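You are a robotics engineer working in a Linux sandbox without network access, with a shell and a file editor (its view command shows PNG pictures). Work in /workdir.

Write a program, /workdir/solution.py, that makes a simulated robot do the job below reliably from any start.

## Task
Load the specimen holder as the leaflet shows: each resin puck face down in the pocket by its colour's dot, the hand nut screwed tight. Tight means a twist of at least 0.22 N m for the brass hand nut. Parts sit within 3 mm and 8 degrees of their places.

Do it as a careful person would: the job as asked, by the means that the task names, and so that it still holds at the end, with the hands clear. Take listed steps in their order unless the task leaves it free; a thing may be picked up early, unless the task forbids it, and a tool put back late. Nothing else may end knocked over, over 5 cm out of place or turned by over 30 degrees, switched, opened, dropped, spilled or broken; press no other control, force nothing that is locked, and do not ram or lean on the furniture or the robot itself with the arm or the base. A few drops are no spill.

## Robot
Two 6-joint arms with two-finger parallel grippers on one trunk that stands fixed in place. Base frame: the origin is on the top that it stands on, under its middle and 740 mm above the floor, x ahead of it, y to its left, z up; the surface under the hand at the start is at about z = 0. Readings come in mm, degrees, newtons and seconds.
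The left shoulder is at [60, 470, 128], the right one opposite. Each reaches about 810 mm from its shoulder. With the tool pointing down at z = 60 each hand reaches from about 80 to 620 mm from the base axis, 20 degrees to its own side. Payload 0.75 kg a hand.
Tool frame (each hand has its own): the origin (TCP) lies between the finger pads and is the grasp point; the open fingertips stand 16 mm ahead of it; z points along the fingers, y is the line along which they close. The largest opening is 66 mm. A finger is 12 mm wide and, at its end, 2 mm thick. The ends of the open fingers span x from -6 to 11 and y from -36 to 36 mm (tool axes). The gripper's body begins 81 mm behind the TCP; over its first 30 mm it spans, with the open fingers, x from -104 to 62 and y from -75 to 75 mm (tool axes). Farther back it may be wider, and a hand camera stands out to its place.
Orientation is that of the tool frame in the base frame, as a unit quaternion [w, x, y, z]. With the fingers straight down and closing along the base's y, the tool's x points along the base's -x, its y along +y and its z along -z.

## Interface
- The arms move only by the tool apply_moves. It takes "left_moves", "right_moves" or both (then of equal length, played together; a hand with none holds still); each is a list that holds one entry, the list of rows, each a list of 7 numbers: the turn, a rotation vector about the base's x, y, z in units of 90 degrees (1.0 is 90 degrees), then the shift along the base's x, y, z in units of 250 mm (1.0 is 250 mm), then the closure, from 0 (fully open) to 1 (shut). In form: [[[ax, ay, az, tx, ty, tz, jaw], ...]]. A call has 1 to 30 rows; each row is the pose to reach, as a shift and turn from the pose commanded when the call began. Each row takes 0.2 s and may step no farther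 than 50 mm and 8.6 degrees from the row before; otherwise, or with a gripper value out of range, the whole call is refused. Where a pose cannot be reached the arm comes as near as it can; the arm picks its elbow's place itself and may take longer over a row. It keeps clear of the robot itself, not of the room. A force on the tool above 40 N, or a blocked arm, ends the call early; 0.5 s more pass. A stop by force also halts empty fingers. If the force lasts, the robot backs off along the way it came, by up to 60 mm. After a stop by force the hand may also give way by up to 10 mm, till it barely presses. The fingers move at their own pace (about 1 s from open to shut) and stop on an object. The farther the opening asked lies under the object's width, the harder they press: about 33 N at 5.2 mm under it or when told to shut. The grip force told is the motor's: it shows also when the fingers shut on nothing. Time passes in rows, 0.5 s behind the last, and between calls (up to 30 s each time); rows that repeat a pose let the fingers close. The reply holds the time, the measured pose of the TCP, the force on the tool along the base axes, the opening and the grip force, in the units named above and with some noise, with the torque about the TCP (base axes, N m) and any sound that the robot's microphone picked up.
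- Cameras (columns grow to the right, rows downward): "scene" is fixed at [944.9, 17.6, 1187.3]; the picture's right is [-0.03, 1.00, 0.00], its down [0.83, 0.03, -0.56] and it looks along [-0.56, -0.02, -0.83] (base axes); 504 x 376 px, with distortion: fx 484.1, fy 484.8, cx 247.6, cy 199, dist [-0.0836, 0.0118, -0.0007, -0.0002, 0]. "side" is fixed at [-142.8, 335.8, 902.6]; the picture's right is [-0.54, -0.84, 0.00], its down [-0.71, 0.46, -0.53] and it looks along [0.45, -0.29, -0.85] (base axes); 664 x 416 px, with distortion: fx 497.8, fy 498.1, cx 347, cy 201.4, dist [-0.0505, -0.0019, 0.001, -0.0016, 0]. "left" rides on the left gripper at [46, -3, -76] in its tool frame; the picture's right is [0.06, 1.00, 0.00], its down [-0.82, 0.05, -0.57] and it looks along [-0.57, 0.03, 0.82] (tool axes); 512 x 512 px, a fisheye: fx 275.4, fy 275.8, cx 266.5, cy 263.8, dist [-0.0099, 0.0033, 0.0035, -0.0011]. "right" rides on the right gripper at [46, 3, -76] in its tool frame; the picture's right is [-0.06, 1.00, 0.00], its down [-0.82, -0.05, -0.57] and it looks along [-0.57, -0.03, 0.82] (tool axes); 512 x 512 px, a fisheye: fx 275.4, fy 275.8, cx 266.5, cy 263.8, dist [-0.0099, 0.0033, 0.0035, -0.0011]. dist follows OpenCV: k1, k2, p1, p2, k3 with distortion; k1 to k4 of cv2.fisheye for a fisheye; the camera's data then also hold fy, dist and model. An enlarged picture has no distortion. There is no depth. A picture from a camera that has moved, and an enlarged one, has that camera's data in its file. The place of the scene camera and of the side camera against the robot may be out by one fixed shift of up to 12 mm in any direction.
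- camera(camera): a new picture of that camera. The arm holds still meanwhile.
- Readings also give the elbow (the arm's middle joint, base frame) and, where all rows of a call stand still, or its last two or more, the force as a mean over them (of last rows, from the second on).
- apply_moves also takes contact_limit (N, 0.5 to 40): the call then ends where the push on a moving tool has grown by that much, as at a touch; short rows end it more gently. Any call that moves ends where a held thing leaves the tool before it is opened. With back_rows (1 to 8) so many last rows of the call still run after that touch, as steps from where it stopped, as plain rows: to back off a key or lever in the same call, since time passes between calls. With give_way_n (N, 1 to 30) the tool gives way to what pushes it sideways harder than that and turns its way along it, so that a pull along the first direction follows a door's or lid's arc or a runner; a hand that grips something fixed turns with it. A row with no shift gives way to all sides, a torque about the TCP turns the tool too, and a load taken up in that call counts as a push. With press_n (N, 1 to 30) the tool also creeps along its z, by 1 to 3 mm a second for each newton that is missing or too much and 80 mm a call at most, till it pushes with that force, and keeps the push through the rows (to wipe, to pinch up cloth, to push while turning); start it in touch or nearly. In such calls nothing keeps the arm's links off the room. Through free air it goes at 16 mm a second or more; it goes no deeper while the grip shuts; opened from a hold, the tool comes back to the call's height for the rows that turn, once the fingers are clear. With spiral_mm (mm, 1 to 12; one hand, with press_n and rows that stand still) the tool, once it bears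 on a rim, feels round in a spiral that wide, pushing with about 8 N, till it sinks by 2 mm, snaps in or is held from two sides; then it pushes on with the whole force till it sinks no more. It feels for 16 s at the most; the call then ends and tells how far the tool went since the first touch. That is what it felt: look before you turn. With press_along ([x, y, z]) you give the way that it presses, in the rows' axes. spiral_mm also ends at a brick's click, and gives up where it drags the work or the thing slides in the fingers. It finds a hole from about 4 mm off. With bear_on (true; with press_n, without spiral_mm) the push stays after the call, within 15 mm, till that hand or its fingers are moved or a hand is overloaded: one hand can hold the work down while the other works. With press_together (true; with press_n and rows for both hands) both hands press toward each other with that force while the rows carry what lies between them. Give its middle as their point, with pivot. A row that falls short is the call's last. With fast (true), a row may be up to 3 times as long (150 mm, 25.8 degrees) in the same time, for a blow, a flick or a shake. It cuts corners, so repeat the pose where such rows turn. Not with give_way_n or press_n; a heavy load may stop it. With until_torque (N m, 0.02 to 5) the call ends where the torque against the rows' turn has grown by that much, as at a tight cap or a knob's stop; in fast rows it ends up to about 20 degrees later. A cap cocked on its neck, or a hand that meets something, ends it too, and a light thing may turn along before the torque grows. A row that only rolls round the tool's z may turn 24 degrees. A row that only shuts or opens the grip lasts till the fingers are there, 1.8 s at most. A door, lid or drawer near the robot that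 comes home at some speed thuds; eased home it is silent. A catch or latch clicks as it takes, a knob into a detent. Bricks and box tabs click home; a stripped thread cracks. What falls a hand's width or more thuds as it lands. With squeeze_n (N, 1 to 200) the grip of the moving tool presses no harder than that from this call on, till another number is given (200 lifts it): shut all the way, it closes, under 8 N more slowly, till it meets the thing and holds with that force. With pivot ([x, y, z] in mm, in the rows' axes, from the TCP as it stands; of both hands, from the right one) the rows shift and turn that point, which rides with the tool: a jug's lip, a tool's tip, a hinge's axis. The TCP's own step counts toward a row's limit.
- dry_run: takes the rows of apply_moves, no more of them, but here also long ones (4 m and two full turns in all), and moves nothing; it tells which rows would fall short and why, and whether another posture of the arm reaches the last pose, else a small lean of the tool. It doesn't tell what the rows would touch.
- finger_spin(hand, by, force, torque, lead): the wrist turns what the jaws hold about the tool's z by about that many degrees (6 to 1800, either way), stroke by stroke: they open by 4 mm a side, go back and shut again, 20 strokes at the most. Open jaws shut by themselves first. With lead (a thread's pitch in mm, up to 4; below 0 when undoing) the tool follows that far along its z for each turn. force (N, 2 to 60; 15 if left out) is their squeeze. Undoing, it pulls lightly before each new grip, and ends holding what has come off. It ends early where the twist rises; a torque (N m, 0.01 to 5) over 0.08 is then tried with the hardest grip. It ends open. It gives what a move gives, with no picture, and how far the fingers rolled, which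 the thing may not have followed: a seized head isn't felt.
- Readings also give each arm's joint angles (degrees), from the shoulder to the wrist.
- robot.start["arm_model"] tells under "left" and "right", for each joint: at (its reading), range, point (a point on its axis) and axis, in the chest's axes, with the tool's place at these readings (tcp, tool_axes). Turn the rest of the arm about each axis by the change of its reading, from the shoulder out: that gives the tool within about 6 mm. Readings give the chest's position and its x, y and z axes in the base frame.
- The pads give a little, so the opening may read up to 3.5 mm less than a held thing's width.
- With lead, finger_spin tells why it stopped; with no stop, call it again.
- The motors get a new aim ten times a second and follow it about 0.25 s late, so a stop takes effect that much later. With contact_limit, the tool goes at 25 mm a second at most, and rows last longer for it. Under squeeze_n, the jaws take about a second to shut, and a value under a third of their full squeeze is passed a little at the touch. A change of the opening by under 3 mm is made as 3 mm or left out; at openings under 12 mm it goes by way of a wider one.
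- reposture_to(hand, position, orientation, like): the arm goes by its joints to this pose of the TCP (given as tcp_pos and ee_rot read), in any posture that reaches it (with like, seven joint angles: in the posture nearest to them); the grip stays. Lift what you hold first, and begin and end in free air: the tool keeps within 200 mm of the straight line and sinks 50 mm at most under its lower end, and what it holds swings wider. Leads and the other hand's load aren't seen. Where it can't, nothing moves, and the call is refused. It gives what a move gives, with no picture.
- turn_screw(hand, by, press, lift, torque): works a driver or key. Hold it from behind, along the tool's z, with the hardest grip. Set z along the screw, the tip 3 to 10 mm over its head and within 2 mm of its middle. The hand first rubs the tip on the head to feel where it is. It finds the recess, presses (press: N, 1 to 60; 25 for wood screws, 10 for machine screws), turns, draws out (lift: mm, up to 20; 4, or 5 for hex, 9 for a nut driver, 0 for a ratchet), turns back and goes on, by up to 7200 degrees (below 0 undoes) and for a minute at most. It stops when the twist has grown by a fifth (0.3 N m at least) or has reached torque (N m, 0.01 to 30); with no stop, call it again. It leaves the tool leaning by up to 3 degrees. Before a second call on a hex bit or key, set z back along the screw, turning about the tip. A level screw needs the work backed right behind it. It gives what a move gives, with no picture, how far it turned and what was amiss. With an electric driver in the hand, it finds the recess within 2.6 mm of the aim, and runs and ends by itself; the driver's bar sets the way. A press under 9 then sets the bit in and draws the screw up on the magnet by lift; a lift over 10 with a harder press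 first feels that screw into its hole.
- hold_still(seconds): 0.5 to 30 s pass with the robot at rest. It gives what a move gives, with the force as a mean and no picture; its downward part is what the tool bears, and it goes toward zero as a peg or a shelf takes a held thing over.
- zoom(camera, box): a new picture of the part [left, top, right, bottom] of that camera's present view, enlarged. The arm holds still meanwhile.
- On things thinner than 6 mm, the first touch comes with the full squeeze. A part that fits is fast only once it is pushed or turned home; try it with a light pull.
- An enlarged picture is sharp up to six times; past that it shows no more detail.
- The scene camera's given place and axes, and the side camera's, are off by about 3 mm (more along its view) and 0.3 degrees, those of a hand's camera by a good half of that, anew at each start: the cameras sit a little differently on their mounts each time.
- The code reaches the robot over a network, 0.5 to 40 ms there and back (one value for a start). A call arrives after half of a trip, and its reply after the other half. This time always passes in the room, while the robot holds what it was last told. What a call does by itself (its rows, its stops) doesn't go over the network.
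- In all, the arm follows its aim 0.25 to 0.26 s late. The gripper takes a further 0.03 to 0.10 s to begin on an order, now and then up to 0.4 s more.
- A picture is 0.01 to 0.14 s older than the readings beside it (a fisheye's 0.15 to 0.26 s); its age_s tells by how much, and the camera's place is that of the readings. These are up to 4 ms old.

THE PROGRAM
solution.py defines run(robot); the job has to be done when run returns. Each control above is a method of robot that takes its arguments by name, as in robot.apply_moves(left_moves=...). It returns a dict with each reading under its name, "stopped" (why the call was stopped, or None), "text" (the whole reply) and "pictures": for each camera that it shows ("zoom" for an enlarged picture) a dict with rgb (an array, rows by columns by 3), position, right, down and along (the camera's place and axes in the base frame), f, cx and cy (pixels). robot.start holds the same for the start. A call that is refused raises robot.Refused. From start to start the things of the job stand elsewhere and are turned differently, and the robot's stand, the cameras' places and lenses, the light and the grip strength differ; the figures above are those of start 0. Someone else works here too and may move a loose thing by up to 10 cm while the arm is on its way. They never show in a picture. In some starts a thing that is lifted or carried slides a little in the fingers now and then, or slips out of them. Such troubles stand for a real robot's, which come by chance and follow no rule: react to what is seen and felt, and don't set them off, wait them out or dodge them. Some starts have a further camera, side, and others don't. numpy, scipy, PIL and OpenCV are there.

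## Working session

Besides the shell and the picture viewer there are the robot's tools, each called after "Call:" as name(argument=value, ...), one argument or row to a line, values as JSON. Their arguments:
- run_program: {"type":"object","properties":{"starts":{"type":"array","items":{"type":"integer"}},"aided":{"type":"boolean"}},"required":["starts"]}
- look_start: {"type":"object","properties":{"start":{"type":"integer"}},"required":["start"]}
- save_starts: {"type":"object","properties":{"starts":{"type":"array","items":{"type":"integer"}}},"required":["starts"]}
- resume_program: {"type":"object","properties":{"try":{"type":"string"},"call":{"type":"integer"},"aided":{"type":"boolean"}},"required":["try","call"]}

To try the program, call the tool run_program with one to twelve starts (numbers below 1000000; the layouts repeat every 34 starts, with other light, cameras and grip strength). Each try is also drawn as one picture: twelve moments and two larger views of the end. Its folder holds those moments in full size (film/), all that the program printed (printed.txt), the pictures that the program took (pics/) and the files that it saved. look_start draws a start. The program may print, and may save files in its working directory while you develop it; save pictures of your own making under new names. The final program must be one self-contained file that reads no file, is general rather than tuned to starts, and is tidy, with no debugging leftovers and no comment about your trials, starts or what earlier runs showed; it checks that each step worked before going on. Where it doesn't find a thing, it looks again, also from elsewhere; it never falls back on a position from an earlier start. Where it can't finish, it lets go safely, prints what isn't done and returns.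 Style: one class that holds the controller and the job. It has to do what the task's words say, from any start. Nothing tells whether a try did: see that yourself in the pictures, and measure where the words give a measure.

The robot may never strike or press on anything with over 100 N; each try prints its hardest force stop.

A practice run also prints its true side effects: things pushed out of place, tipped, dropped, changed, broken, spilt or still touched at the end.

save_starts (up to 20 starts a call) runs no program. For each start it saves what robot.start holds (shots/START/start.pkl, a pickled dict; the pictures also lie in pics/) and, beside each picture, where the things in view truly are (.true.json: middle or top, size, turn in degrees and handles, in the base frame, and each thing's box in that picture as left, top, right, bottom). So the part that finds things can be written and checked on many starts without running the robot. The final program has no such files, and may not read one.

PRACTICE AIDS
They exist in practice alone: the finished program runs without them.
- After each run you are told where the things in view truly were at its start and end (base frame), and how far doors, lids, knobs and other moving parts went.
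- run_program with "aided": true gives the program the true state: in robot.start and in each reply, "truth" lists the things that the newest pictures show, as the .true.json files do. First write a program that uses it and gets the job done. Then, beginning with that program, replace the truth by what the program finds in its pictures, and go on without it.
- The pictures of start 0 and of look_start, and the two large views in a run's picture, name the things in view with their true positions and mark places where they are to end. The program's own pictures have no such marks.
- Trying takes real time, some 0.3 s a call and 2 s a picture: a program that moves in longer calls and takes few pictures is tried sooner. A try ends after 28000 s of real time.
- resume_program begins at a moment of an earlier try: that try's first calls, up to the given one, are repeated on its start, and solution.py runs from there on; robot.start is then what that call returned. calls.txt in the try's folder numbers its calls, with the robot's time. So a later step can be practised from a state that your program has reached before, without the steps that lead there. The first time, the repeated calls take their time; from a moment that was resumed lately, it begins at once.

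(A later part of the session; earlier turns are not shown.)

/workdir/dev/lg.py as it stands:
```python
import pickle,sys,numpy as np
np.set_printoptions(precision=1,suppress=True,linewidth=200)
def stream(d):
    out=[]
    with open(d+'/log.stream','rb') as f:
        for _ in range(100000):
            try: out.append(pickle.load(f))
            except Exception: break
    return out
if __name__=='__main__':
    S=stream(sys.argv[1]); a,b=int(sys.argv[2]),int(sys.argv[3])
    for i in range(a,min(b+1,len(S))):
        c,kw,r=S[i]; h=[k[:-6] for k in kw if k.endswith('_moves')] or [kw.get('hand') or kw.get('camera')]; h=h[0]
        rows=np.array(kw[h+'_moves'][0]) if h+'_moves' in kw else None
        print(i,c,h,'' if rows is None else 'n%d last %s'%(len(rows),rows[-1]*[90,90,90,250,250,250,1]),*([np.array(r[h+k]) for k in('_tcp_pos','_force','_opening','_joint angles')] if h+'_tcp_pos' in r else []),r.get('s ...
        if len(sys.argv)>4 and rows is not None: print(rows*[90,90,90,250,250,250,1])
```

View /tmp/m.png

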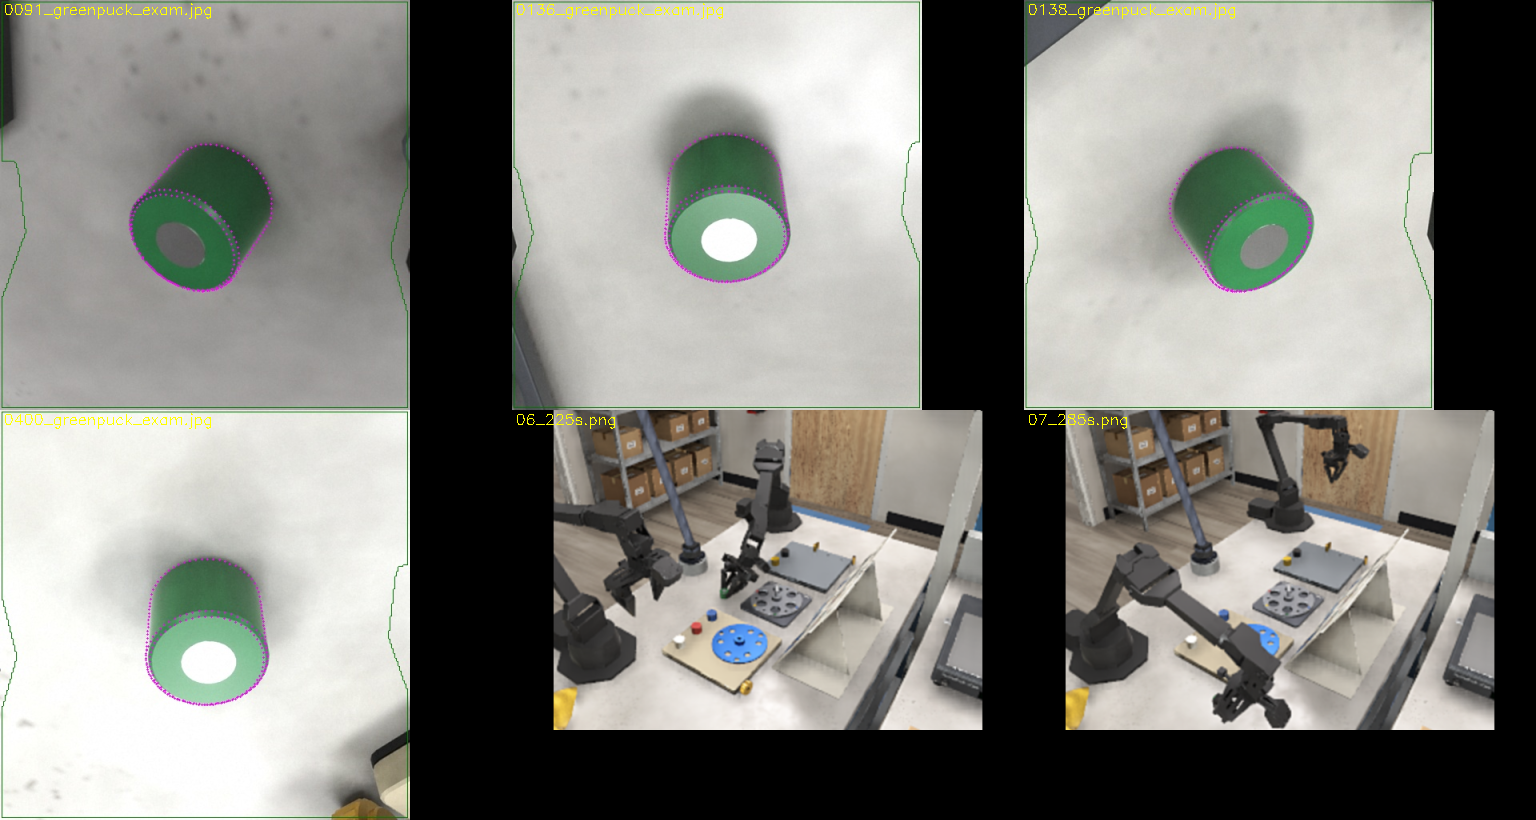

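```bash
cd /workdir; sed -n 15,36p runs/017_start11/dbg.txt | cut -c1-150; for s in 7 11 33; do echo "-- $s"; grep -B7 -A9 "no longer where" runs/017_start$s/dbg.txt | cut -c1-130; done; python3 dev/lg.py runs/017_start11 55 59 | cut -c1-200;  python3 dev/lg.py runs/017_start22 562 564 | cut -c1-200;  python3 dev/lg.py runs/017_start22 677 678 | cut -c1-200
```

```text
[37 t67 cpu48] == work_on disc
[41 t104 cpu48] track disc True q0.71 sh1.84 [ 0.2  0.2  0.4  0.3 -0.1  0.1]
[41 t104 cpu49] plan left final cost 1.0 (0.3 0.1) lean 10(+10) 10(+10) open 48.0 48.0
[43 t109 cpu49] refit disc q0.78 sh0.86 [-0.3  0.2 -0.3] [-0.1 -0.  -0.1] T0.2
[55 t120 cpu49] lower () {'entry': 15} n11 end 0.7 [ 0.2 -0.6 -0.7 -0.2 -0.3 -0. ]
[56 t121 cpu49] shut 28.9 33.3
[57 t123 cpu49] STOPPED apply_moves stopped in row 7 (left hand): the held thing left the tool; the commanded pose is now the measured one
[58 t124 cpu49] SETBACK disc the left hand stopped: stopped in row 7 (left hand): the held thing left the tool; the commanded pose is now the measured
[95 t193 cpu52] track base True q0.88 sh7.53 [ 0.3 -0.1  0.9 -0.2 -0.   0.1]
[95 t193 cpu53] track disc False q0.14 sh7.09 [-0.6 -0.6 -0.2 -0.8  1.1  0.4]
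[95 t193 cpu69] find_large disc True [372.7 197.4  17.8] T0.2
[95 t193 cpu69] track plate True q0.80 sh8.23 [ 0.2  0.  -0.1  0.1 -0.  -0. ]
[95 t193 cpu76] == work_on disc
[99 t224 cpu76] track disc True q0.68 sh1.86 [-0.8  0.   0.7 -0.3 -0.4  0. ]
[99 t224 cpu77] plan left final cost 1.0 (0.3 0.1) lean 10(+10) 10(+10) open 48.0 48.0
[101 t229 cpu77] refit disc q0.79 sh0.86 [-0.3 -0.3 -0.2] [0.  0.1 0. ] T0.4
[113 t239 cpu77] lower () {'entry': 15} n11 end -0.0 [-0.3 -0.5  0.   0.  -0.2  0.1]
[114 t241 cpu77] shut 28.9 32.7
[121 t258 cpu77] track base True q0.91 sh0.97 [-0.8  0.1 -0.5  0.1 -0.  -0.3]
[121 t258 cpu77] refit disc q0.51 sh1.47 [-0.5 -0.1 -0.2] [-0.2 -0.6 -0.4] T0.8
[121 t258 cpu78] refit disc q0.51 sh1.47 [-0.5 -0.1 -0.2] [-0.2 -0.6 -0.4] T0.8
[121 t258 cpu78] refit disc q0.22 sh1.50 [-0.8 -0.6  0.5] [-0.5  0.3  1.3] T8.4
-- 7
[270 t389 cpu59] track disc True q0.81 sh0.38 [-0.1  0.3  0.3  0.   0.  -0. ]
[270 t389 cpu59] refit blue puck q0.62 sh0.84 [0.7 0.7 1.3] [-2.4  3.5  0. ] T4.2
[270 t389 cpu59] in place blue puck 1.2
[270 t389 cpu59] == work_on black puck
[275 t402 cpu60] find black puck nothing
[277 t407 cpu60] find black puck nothing
[280 t417 cpu61] find black puck nothing
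[280 t417 cpu61] SETBACK black puck it is no longer where it was
[315 t483 cpu64] track disc True q0.79 sh6.39 [-0.2  0.2 -0.8 -0.   0.1  0.5]
[315 t483 cpu64] track plate True q0.84 sh7.79 [-0.2 -0.  -0.5 -0.   0.1 -0. ]
[315 t483 cpu72] find black puck n16 m0.85 q0.85 [334.3 160.1  29.5] T0 face 5.1
[315 t483 cpu72] == work_on red puck
[319 t499 cpu72] find red puck n2 m0.93 q0.93 [-0.4  0.5  0.6] T0 face 1.0
[319 t499 cpu73] plan right final cost 0.6 (0.0 0.3) lean 0(+0) 0(+0) open 48.0 48.0
[321 t503 cpu73] refit red puck q0.77 sh1.00 [ 0.2 -0.2  0.1] [-0. -0. -0.] T0.1
[333 t513 cpu73] lower () {'entry': 15} n11 end 1.0 [ 0.1  0.1 -1.   0.  -0.2  0. ]
[334 t515 cpu73] shut 28.5 32.7
-- 11
[237 t405 cpu87] track disc True q0.71 sh0.48 [ 0.4  0.7  0.2  0.  -0.  -0.3]
[237 t405 cpu87] refit yellow puck q0.80 sh0.83 [ 0.4 -0.6  0.1] [-0.  -0.1  0. ] T0.1
[237 t405 cpu87] in place yellow puck 0.1
[237 t405 cpu87] == work_on red puck
[242 t418 cpu88] find red puck n2 m0.06 q0.07 [  2.8 -23.4   1.2] T4 face 1.3
[244 t424 cpu89] find red puck n3 m0.17 q0.19 [ -1.  -36.1   1.6] T40 face 1.2
[247 t435 cpu91] find red puck n4 m0.19 q0.19 [ -6.8 -35.6   6.5] T83 face 0.0
[247 t435 cpu91] SETBACK red puck it is no longer where it was
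[279 t500 cpu93] track disc True q0.81 sh7.67 [ 1.   0.1  0.1 -0.1 -0.1 -0.5]
[279 t500 cpu94] track plate True q0.79 sh6.51 [ 0.   0.1  0.1 -0.1 -0.1  0. ]
[279 t500 cpu100] find red puck n14 m0.79 q0.79 [ 239.3 -302.7   29.9] T1 face 4.5
[279 t500 cpu100] == work_on blue puck
[283 t515 cpu100] find blue puck n2 m0.92 q0.92 [-0.8  0.6  0.1] T0 face 1.1
[283 t515 cpu100] plan right final cost 1.0 (0.1 0.3) lean 10(+10) 10(+10) open 48.0 41.0
[285 t520 cpu101] refit blue puck q0.83 sh1.00 [0.3 0.3 0. ] [-0.  -0.1 -0. ] T0.1
[298 t530 cpu101] lower () {'entry': 15} n12 end 0.3 [ 0.3 -0.  -0.3 -0.1  0.   0.2]
[299 t532 cpu101] shut 28.3 32.8
-- 33
[248 t350 cpu78] track disc True q0.74 sh0.41 [-0.1 -0.1  0.1 -0.   0.  -0.3]
[248 t350 cpu78] refit blue puck q0.71 sh0.83 [-0.3 -0.2  0.3] [-0. -0.  0.] T0.0
[248 t350 cpu78] in place blue puck 0.3
[248 t350 cpu78] == work_on white puck
[252 t359 cpu81] find white puck n2 m0.18 q0.18 [ 7.  -3.6 20.9] T51 face 0.0
[255 t369 cpu85] find white puck n3 m0.16 q0.18 [  4.5 -13.1  14.6] T89 face 0.1
[257 t377 cpu91] find white puck n4 m0.12 q0.12 [ 21.  -18.6  28.8] T40 face 1.0
[257 t377 cpu91] SETBACK white puck it is no longer where it was
[293 t454 cpu94] track disc True q0.78 sh6.70 [ 0.3 -0.  -0.5  0.   0.   0.5]
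[293 t454 cpu94] track plate True q0.81 sh7.98 [-0.1 -0.2 -0.3  0.  -0.1 -0. ]
[293 t454 cpu106] find white puck n16 m0.69 q0.69 [ 276.9 -304.    30.4] T1 face 6.3
[293 t454 cpu116] find second pin n16 m0.71 q0.71 [303.2 375.4   4.2] T89 
[293 t454 cpu126] find third pin n16 m0.59 q0.67 [450.1 371.7   4.1] T89 
[293 t454 cpu126] == work_on green puck
[297 t493 cpu126] find green puck n2 m0.86 q0.86 [ 0.1 -0.5  0.6] T0 face 0.8
[297 t493 cpu127] plan left final cost 2.1 (0.6 0.9) lean 10(+10) 10(+10) open 48.0 37.0
[300 t502 cpu127] refit green puck q0.77 sh1.00 [-0.3  0.8  0.6] [ 0.1 -0.2 -0. ] T0.3
55 apply_moves left n1 last [-0.   0.  -0.   0.2 -0.5 -2.3  0.3] [375.2 199.3  48.4] [ 0.4 -0.1  2.4] 48.1 [ 42.3  14.1   0.  107.9  -4.6  49.4  -6.6] 
56 apply_moves left n3 last [-0.  0.  0. -0. -0.  0.  1.] [375.4 199.7  47.7] [-0.7  1.7  6.4] 28.9 [ 42.3  14.2   0.  107.9  -4.6  49.3  -6.6] 
57 apply_moves left n8 last [-0.7 -1.5  0.9  3.3 -0.5 58.3  1. ] [376.4 201.1  89.1] [-0.1  0.5  0.5] 0.0 [ 42.4  10.5   0.  104.3  -5.1  56.8  -6. ] stopped in row 7 (left hand): the held thing left 
58 reposture_to left  [376.2 201.2  89.1] [-0.9  0.4 -1.4] 0.0 [ 42.4  10.5   0.  104.3  -5.1  56.9  -6. ] 
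59 apply_moves left n3 last [ 0.   0.  -0.   0.  -0.   0.   0.8] [376.4 201.1  89.1] [ 1.  -0.6 -0.2] 10.1 [ 42.4  10.5   0.  104.3  -5.1  56.9  -6. ] 
562 apply_moves right n3 last [ 0. -0. -0.  0.  0.  0.  1.] [ 391.  -249.8   44.4] [1.1 1.7 6.6] 29.6 [ 33.4  16.6   0.  104.3   0.6  59.9  10.1] 
563 apply_moves right n8 last [ 1.  -1.6  0.2  4.1  2.4 58.7  1. ] [ 391.1 -249.5   86.7] [ 0.1 -0.8 -6.9] 29.6 [ 33.3  13.3   0.  100.2   0.8  67.8  10. ] 
564 apply_moves right n13 last [ -0.9   0.8  36.1 -78.  232.8  28.3   1. ] [ 373.3 -112.2  117.8] [-1.6 -1.6  0.1] 0.0 [48.5 25.2  0.  75.7  0.8 79.3  4.8] stopped in row 7 (right hand): the held thin
677 apply_moves right n3 last [ 0.  0. -0.  0.  0. -0.  1.] [ 405.5 -403.4   29.4] [-0.4 -1.   3.1] 35.1 [ -14.2   21.6    0.   118.2   52.8   69.4 -142. ] 
678 apply_moves right n8 last [-0.8 -1.8  0.4  3.1 -2.5 53.4  1. ] [ 406.  -404.9   72.1] [-0.7  0.5 -1.3] 0.0 [ -14.2   15.5    0.   116.6   50.5   73.7 -135.6] stopped in row 7 (right hand): the hel
```

```bash
cd /workdir; ls; wc -l src/*.py dev/wrap.py; cat src/a_geometry.py src/b_shapes.py
```

```text
dev
pics
runs
shots
solution.py
src
start0
tools
v
  200 src/a_geometry.py
  150 src/b_shapes.py
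  161 src/c_pictures.py
  127 src/d_class.py
  151 src/e_fit.py
  214 src/e_gind.py
  210 src/f_motion.py
  120 src/g_plan.py
  391 src/h_job.py
  118 dev/wrap.py
 1842 total
"""Load the specimen holder: pocket disc, six pucks, three pins, pressure plate, hand nut.

The hand cameras first survey the bench, which also calibrates both arms against the large
parts. Each part is then looked at closely, stood upright if need be, gripped, measured in the
fingers, lowered into its place and checked. Lengths are in mm and angles in degrees; poses are
4 x 4 matrices in the base frame, and twists are (x, y, z, turn x, turn y, turn z).
"""
from collections import Counter
from contextlib import suppress
from functools import lru_cache
from itertools import product
from types import SimpleNamespace as Record

import cv2
import numpy as np
from numpy.linalg import inv, norm
from scipy.ndimage import gaussian_filter1d
from scipy.optimize import least_squares, linear_sum_assignment
from scipy.spatial import ConvexHull
from scipy.spatial.transform import Rotation


# ------------------------------------------------------------------ poses

def shift(x=0.0, y=0.0, z=0.0):
    x, y, z = np.broadcast_arrays(x, y, z)
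    pose = np.tile(np.eye(4), x.shape + (1, 1))
    pose[..., :3, 3] = np.stack([x, y, z], -1)
    return pose


def turn(axis, degrees):
    angle = np.radians(degrees)
    i, j = {"x": (1, 2), "y": (2, 0), "z": (0, 1)}[axis]
    pose = np.tile(np.eye(4), np.shape(angle) + (1, 1))
    pose[..., i, i] = pose[..., j, j] = np.cos(angle)
    pose[..., j, i] = np.sin(angle)
    pose[..., i, j] = -np.sin(angle)
    return pose


def pose_of(rotation, position):
    pose = shift(*position)
    pose[:3, :3] = rotation.as_matrix()
    return pose


def from_twist(twist):
    return pose_of(Rotation.from_rotvec(np.radians(twist[3:])), twist[:3])


def to_twist(pose):
    return np.concatenate([pose[..., :3, 3], Rotation.from_matrix(pose[..., :3, :3]).as_rotvec(degrees=True)], -1)


def twisted(pose, twist, middle):
    """The pose after a twist in its own axes about the given point."""
    return pose @ shift(*middle) @ from_twist(twist) @ shift(*-middle)


def carry(pose, points):
    return np.asarray(points, float) @ np.swapaxes(pose[..., :3, :3], -1, -2) + pose[..., None, :3, 3]


def unit(vectors):
    return vectors / (norm(vectors, axis=-1, keepdims=True) + 1e-12)


def across(direction):
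    """Two unit vectors across a direction, and one along it."""
    along = unit(direction)
    first = unit(np.cross(along, np.eye(3)[np.argmin(abs(along))]))
    return np.array([first, np.cross(along, first), along])


def polar(radius, degrees):
    return radius * np.stack([np.cos(np.radians(degrees)), np.sin(np.radians(degrees))], -1)


def bearing(vector):
    return np.degrees(np.arctan2(vector[..., 1], vector[..., 0]))


def wrap(degrees, period=360.0):
    return (degrees + period / 2) % period - period / 2


def ramp(value, low, high):
    return np.clip((value - low) / (high - low), 0, 1)


def deadened(vector, width):
    """The vector, faded out where it is shorter than about the width."""
    return vector * ramp(norm(vector), 0.6 * width, 1.4 * width)


def shares(count):
    """So many shares of a way, from just after its start to its end."""
    return np.arange(1, count + 1) / count


def eased(share):
    return share * share * (3 - 2 * share)


def yaw_of(pose):
    return np.degrees(np.arctan2(pose[..., 1, 0] - pose[..., 0, 1], pose[..., 0, 0] + pose[..., 1, 1]))


def tilt_of(pose):
    return np.degrees(np.arccos(np.clip(pose[..., 2, 2], -1, 1)))


def lean_of(tool):
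    return 180 - tilt_of(tool)


def levelled(pose, z):
    return shift(*pose[:2, 3], z) @ turn("z", yaw_of(pose))


def spun_like(pose, other):
    """The pose, turned about its own z to be as like the other as it can."""
    return pose @ turn("z", yaw_of(inv(pose) @ other))


# ------------------------------------------------------------------ the arms

HANDS = ("left", "right")
SIDE = {"left": 1, "right": -1}
OTHER = {"left": "right", "right": "left"}
SHOULDER = {hand: np.array([60.0, 470.0 * side, 128.0]) for hand, side in SIDE.items()}
UPPER_ARM, ELBOW_OFFSET, FOREARM, WRIST_TO_TCP = 300.0, 60.0, 300.0, 200.0
DOWN = turn("y", 180)
FULL_OPENING = 66.0

# Sections of a finger in the tool frame: z, least x, most x, inner face, outer face.
FINGER = np.array([[16, 0, 10, -1.3, 1], [0, -6, 12, 0, 8], [-38, -21, 20, 4, 24],
                   [-52, -27, 28, 5.5, 26], [-74, -27, 30, 6.5, 28]], float)

# The gripper's rail, its wrist and the two camera housings, as ranges of x, y and z.
HAND_BOXES = np.array([[[-20, 30], [-76, 76], [-99, -74]], [[-38, 36], [-36, 36], [-230, -100]],
                       [[-113, -62], [-25, 25], [-137, -96]], [[43, 63], [-10, 10], [-96, -76]]], float)


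def forward(hand, joints):
    """Tool pose for the joint angles (base, shoulder, elbow, forearm roll, wrist, tool roll)."""
    q = np.moveaxis(joints, -1, 0)
    return (shift(*SHOULDER[hand]) @ turn("z", q[0]) @ turn("y", q[1])
            @ shift(ELBOW_OFFSET, 0, UPPER_ARM) @ turn("y", q[2]) @ shift(z=FOREARM)
            @ turn("z", q[3]) @ turn("y", q[4]) @ turn("z", q[5]) @ shift(z=WRIST_TO_TCP))


def inverse(hand, pose):
    """Elbow-up joint angles for tool poses; beyond its reach the arm comes out stretched."""
    wrist = pose[..., :3, 3] - WRIST_TO_TCP * pose[..., :3, 2] - SHOULDER[hand]
    upper, offset = np.hypot(UPPER_ARM, ELBOW_OFFSET), np.arctan2(ELBOW_OFFSET, UPPER_ARM)
    cosine = ((wrist ** 2).sum(-1) - upper ** 2 - FOREARM ** 2) / (2 * upper * FOREARM)
    bend = np.arccos(np.clip(cosine, -1, 1))
    slope = (np.arctan2(norm(wrist[..., :2], axis=-1), wrist[..., 2])
             - np.arctan2(FOREARM * np.sin(bend), upper + FOREARM * np.cos(bend)))
    base, shoulder, elbow = bearing(wrist), np.degrees(slope - offset), np.degrees(bend + offset)
    rest = turn("y", -shoulder - elbow) @ turn("z", -base) @ pose
    roll = np.degrees(np.arctan2(rest[..., 2, 1], -rest[..., 2, 0]))
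    return np.stack([base, shoulder, elbow, bearing(rest[..., :3, 2]), tilt_of(rest), roll], -1)


def friction_lag(joints):
    """How far each joint stays from its command while its angle grows, and while it shrinks."""
    upper, fore = np.radians(joints[..., 1]), np.radians(joints[..., 1] + joints[..., 2])
    lever = UPPER_ARM * np.sin(upper) + ELBOW_OFFSET * np.cos(upper) + FOREARM * np.sin(fore)
    lag = np.tile([[-0.15, 0.1, 0.03, -0.28, -0.27, -0.22], [0.15, 0, 0.95, 0.28, 0.22, 0.22]],
                  lever.shape + (1, 1))
    lag[..., 1, 1] = np.maximum(0.0045 * lever - 0.25, 0.4)
    return lag


def strain(hand, joints):
    """The cost of a posture: it grows toward the arm's limits and is infinite beyond them."""
    base, shoulder, elbow, forearm, wrist, roll = np.moveaxis(joints, -1, 0)
    nearness = np.stack([ramp(SIDE[hand] * base, -66, -75), ramp(shoulder, 55, 66), ramp(elbow, 62, 31),
                         ramp(elbow, 140, 160), ramp(abs(forearm), 70, 140), ramp(wrist, 35, 15),
                         ramp(wrist, 108, 122), ramp(abs(roll), 140, 168)])
    return np.where(nearness.max(0) < 1, 5 * (nearness ** 3).sum(0) + abs(roll) / 200, np.inf)


def finger_points(opening, side, heights=FINGER[:, 0]):
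    sections = np.transpose([np.interp(np.negative(heights), -FINGER[:, 0], column) for column in FINGER.T])
    return np.array([[x, side * (opening / 2 + y), z] for z, x0, x1, inner, outer in sections
                     for x in (x0, (x0 + x1) / 2, x1) for y in (inner, outer)])


@lru_cache
def hand_points(opening):
    """Points all over a gripper, in the tool frame."""
    heights = (16, 12, 7, 2, -4, -12, -21, -31, -42, -54, -66)
    boxes = [np.stack(np.meshgrid(*[np.linspace(low, high, int((high - low) / 26) + 2) for low, high in box]), -1)
             for box in HAND_BOXES]
    return np.vstack([finger_points(opening, side, heights) for side in (-1, 1)]
                     + [box.reshape(-1, 3) for box in boxes])


# ------------------------------------------------------------------ the things

def rim(radius, z, at=(0, 0), half=(0, 0)):
    """Corners of a level circle or, with half sides, of a rectangle with round corners."""
    around = polar(1.0, np.arange(3.75, 360, 7.5))
    flat = np.add(at, radius * around + np.sign(around) * half)
    return np.column_stack([flat, np.full(len(flat), float(z))])


def solid(profile, at=(0, 0), half=(0, 0)):
    """A convex piece of a thing, given by (radius, z) pairs."""
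    radii, heights = np.transpose(profile)
    return Record(at=np.array(at, float), half=np.array(half, float), radius=radii.max(),
                  low=heights.min(), high=heights.max(),
                  cloud=np.vstack([rim(radius, z, at, half) for radius, z in profile]))


def trace(corners, step):
    """Evenly spaced points along a closed polygon, each with its tangent."""
    closed = np.vstack([corners, corners[:1]])
    sides = np.diff(closed, axis=0)
    run = np.r_[0, np.cumsum(norm(sides, axis=1))]
    count = max(10, int(run[-1] / step))
    places = (np.arange(count) + 0.5) * run[-1] / count
    index = np.searchsorted(run, places) - 1
    tangents = unit(sides[index])
    return np.hstack([closed[index] + tangents * (places - run[index])[:, None], tangents])


def shape(solids, above=(), below=(), holes=(), step=1.5, period=None, roughness=0.17):
    """A thing's solids, the lines that show from above and from below, and its through holes."""
    above = list(above) + [rim(radius, high, at) for at, radius, _, high in holes]
    lines = [np.vstack([np.zeros((0, 6))] + [trace(line, step) for line in side]) for side in (above, below)]
    bores = [Record(at=at, radius=radius, depth=high - low, edges=trace(rim(radius, low, at), step))
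             for at, radius, low, high in holes if radius > 5]
    cloud = np.vstack([piece.cloud for piece in solids])
    return Record(solids=solids, above=lines[0], below=lines[1], bores=bores, step=step, period=period,
                  roughness=roughness, cloud=cloud, reach=norm(cloud, axis=1).max(),
                  middle=np.array([0, 0, (solids[0].low + solids[0].high) / 2]))


POCKETS = polar(52, np.arange(0, 360, 60))
DOTS = polar(74, np.arange(0, 360, 60))
PIN_HOLES = polar(64, np.array([30, 150, 270]))
DOWEL = polar(68, 90)
BOARD_TOP, BASE_TOP, DOWEL_TOP, STUD_TOP = 18.0, 12.0, 28.2, 75.0
DISC_TOP, PUCK_HEIGHT, SPIGOT, PIN_HEIGHT, PLATE_HEIGHT = 10.0, 24.0, 9.0, 40.0, 20.0
THREAD, PITCH = 9.0, 1.5

SHAPES = {
    "base": shape([solid([(12, 0.6), (12, 11.2)], half=(73, 73)),
                   solid([(4.8, BASE_TOP), (4.8, 73), (4, STUD_TOP)]),
                   solid([(2.8, BASE_TOP), (2.8, 22), (1.3, DOWEL_TOP)], DOWEL)],
                  [rim(4, STUD_TOP)], step=4, period=90),
    "disc": shape([solid([(80, 0), (80, 9.5)]), solid([(14.9, 10.5), (14.9, 22)])],
                  [rim(79.8, 9.7), rim(14.3, 22), rim(5.3, 22.5)] + [rim(4.7, 10.1, at) for at in DOTS],
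                  holes=[(at, 15.7, 0.2, 9.1) for at in POCKETS] + [(at, 4.3, 0, 9.3) for at in PIN_HOLES]
                  + [(DOWEL, 3.4, 0, 9.4)], step=4, period=60),
    "plate": shape([solid([(76, 0.75), (76, 5.25)]), solid([(14.8, 6.4), (14.8, 19.2)])],
                   [rim(14.2, 19.4), rim(5.4, 19.5)],
                   holes=[(at, 8, 0.9, 5.1) for at in POCKETS] + [(at, 6.55, 0.9, 5.1) for at in PIN_HOLES],
                   step=4, period=60),
    "board": shape([solid([(8, 0), (8, BOARD_TOP)], half=(102, 117))],
                   [rim(8, BOARD_TOP, half=(102, 117))], step=8, period=180),
    "leaflet": shape([solid([(1, -25), (1, 8)], (152, 0), (152, 220))]),
    "trunk": shape([solid([(50, 0), (50, 1000)])]
                   + [solid([(105, 0), (105, 220)], shoulder[:2]) for shoulder in SHOULDER.values()]),
    "hand": shape([solid([(1, z[0]), (1, z[1])], (x.mean(), 0), (np.ptp(x) / 2, y[1])) for x, y, z in HAND_BOXES]
                  + [solid([(8, -74), (8, 10)], (3, 0), (4, 18))]),
    "puck": shape([solid([(14.1, 0), (15, 0.8), (15, PUCK_HEIGHT - 1), (14, PUCK_HEIGHT)])],
                  [rim(14, PUCK_HEIGHT), rim(15, PUCK_HEIGHT - 1)], [rim(14.1, 0), rim(15, 0.8)]),
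    "pin": shape([solid([(6, SPIGOT), (6, 35.1), (3.5, PIN_HEIGHT)]), solid([(2.8, 0), (3.9, 1.5), (3.9, SPIGOT)])],
                 [rim(3.5, PIN_HEIGHT)], step=1),
    "nut": shape([solid([(17.3, 4), (18.1, 5), (18.1, 14.9), (17.3, 16)]), solid([(13, 0), (13, 4)])],
                 [rim(17.3, 16), rim(6.1, 16)], [rim(13, 0), rim(6.1, 0)], roughness=0.35),
}

# How a small part may rest: its slant, the span of headings, and how many of these are fitted.
POSTURES = {"puck": ((0, 1, 1), (45, 360, 4), (90, 180, 4)), "pin": ((0, 1, 1), (45, 360, 2), (90, 360, 2)),
            "nut": ((0, 1, 1), (30, 360, 2), (60, 360, 4), (90, 180, 4))}


def lining(form, offset):
    """Points that lie by the offset outside of a small part's main solid; below zero is inside."""
    body = form.solids[0]
    side = [rim(body.radius + offset, z)[::4] for z in np.linspace(body.low + 3, body.high - 3, 3)]
    return np.vstack(side + [rim(0.6 * body.radius, z)[::8] for z in (body.low - 1.5 * offset, body.high + 1.5 * offset)])


def flipped(form, pose):
    return twisted(pose, np.array([0, 0, 0, 180, 0, 0]), form.middle)


def resting(form, slant):
    """The pose in which a small part, slanted so, touches the ground under the origin."""
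    pose = turn("y", -slant) @ shift(*-form.middle)
    return shift(z=-carry(pose, form.cloud)[:, 2].min()) @ pose


def distance(form, points):
    """Signed distance of points, given in a thing's frame, from the thing."""
    least = np.inf
    for piece in form.solids:
        aside = norm(np.maximum(abs(points[..., :2] - piece.at) - piece.half, 0), axis=-1) - piece.radius
        along = np.maximum(piece.low - points[..., 2], points[..., 2] - piece.high)
        least = np.minimum(least, np.hypot(np.maximum(aside, 0), np.maximum(along, 0))
                           + np.minimum(np.maximum(aside, along), 0))
    inside = np.flatnonzero(least < 0)
    for bore in form.bores:
        least[inside[norm(points[inside, :2] - bore.at, axis=1) < bore.radius]] = 0
    return least


def outline(piece, eye, step):
    """Points and tangents of a solid's silhouette as seen from the eye, in the thing's frame."""
    rays = piece.cloud - eye
    seen = rays @ across(rays.mean(0)).T
    flat = seen[:, :2] / np.maximum(seen[:, 2:], 1)
    return trace(piece.cloud[cv2.convexHull(np.float32(flat * 1e3), returnPoints=False)[:, 0]], step)


def behind(solids, points, eye, margin):
    """Which points the solids, grown by the margin, hide from the eye; all in the thing's frame."""
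    rays = eye - points
    rays[abs(rays[:, 2]) < 1e-6, 2] = 1e-6
    hidden = np.zeros(len(points), bool)
    for piece in solids:
        ends = (np.array([[piece.low - margin], [piece.high + margin]]) - points[:, 2]) / rays[:, 2]
        first, last = np.maximum(ends.min(0), 0), np.minimum(ends.max(0), 1)
        start = points[:, :2] - piece.at
        nearest = -(start * rays[:, :2]).sum(1) / ((rays[:, :2] ** 2).sum(1) + 1e-9)
        flat = start + np.minimum(np.maximum(nearest, first), last)[:, None] * rays[:, :2]
        gap = norm(np.maximum(abs(flat) - piece.half, 0), axis=1) - piece.radius
        hidden |= (first < last) & (gap < margin)
    return hidden


def edges_of(form, eye):
    """The edges of a shape that the eye sees when nothing else is in the way."""
    edges = np.vstack([outline(piece, eye, form.step) for piece in form.solids]
                      + [form.above[form.above[:, 2] < eye[2] - 8], form.below[form.below[:, 2] > eye[2] + 8]])
    found = [edges[~behind(form.solids, edges[:, :3], eye, -0.95)]]
    for bore in form.bores:
        rays = eye - bore.edges[:, :3]
        mouth = bore.edges[:, :3] + rays * bore.depth / np.maximum(rays[:, 2:], 1)
        found.append(bore.edges[(norm(mouth[:, :2] - bore.at, axis=1) < bore.radius - 1)
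                                & ~behind(form.solids[1:], mouth, eye, 0)])
    return np.vstack(found)
```

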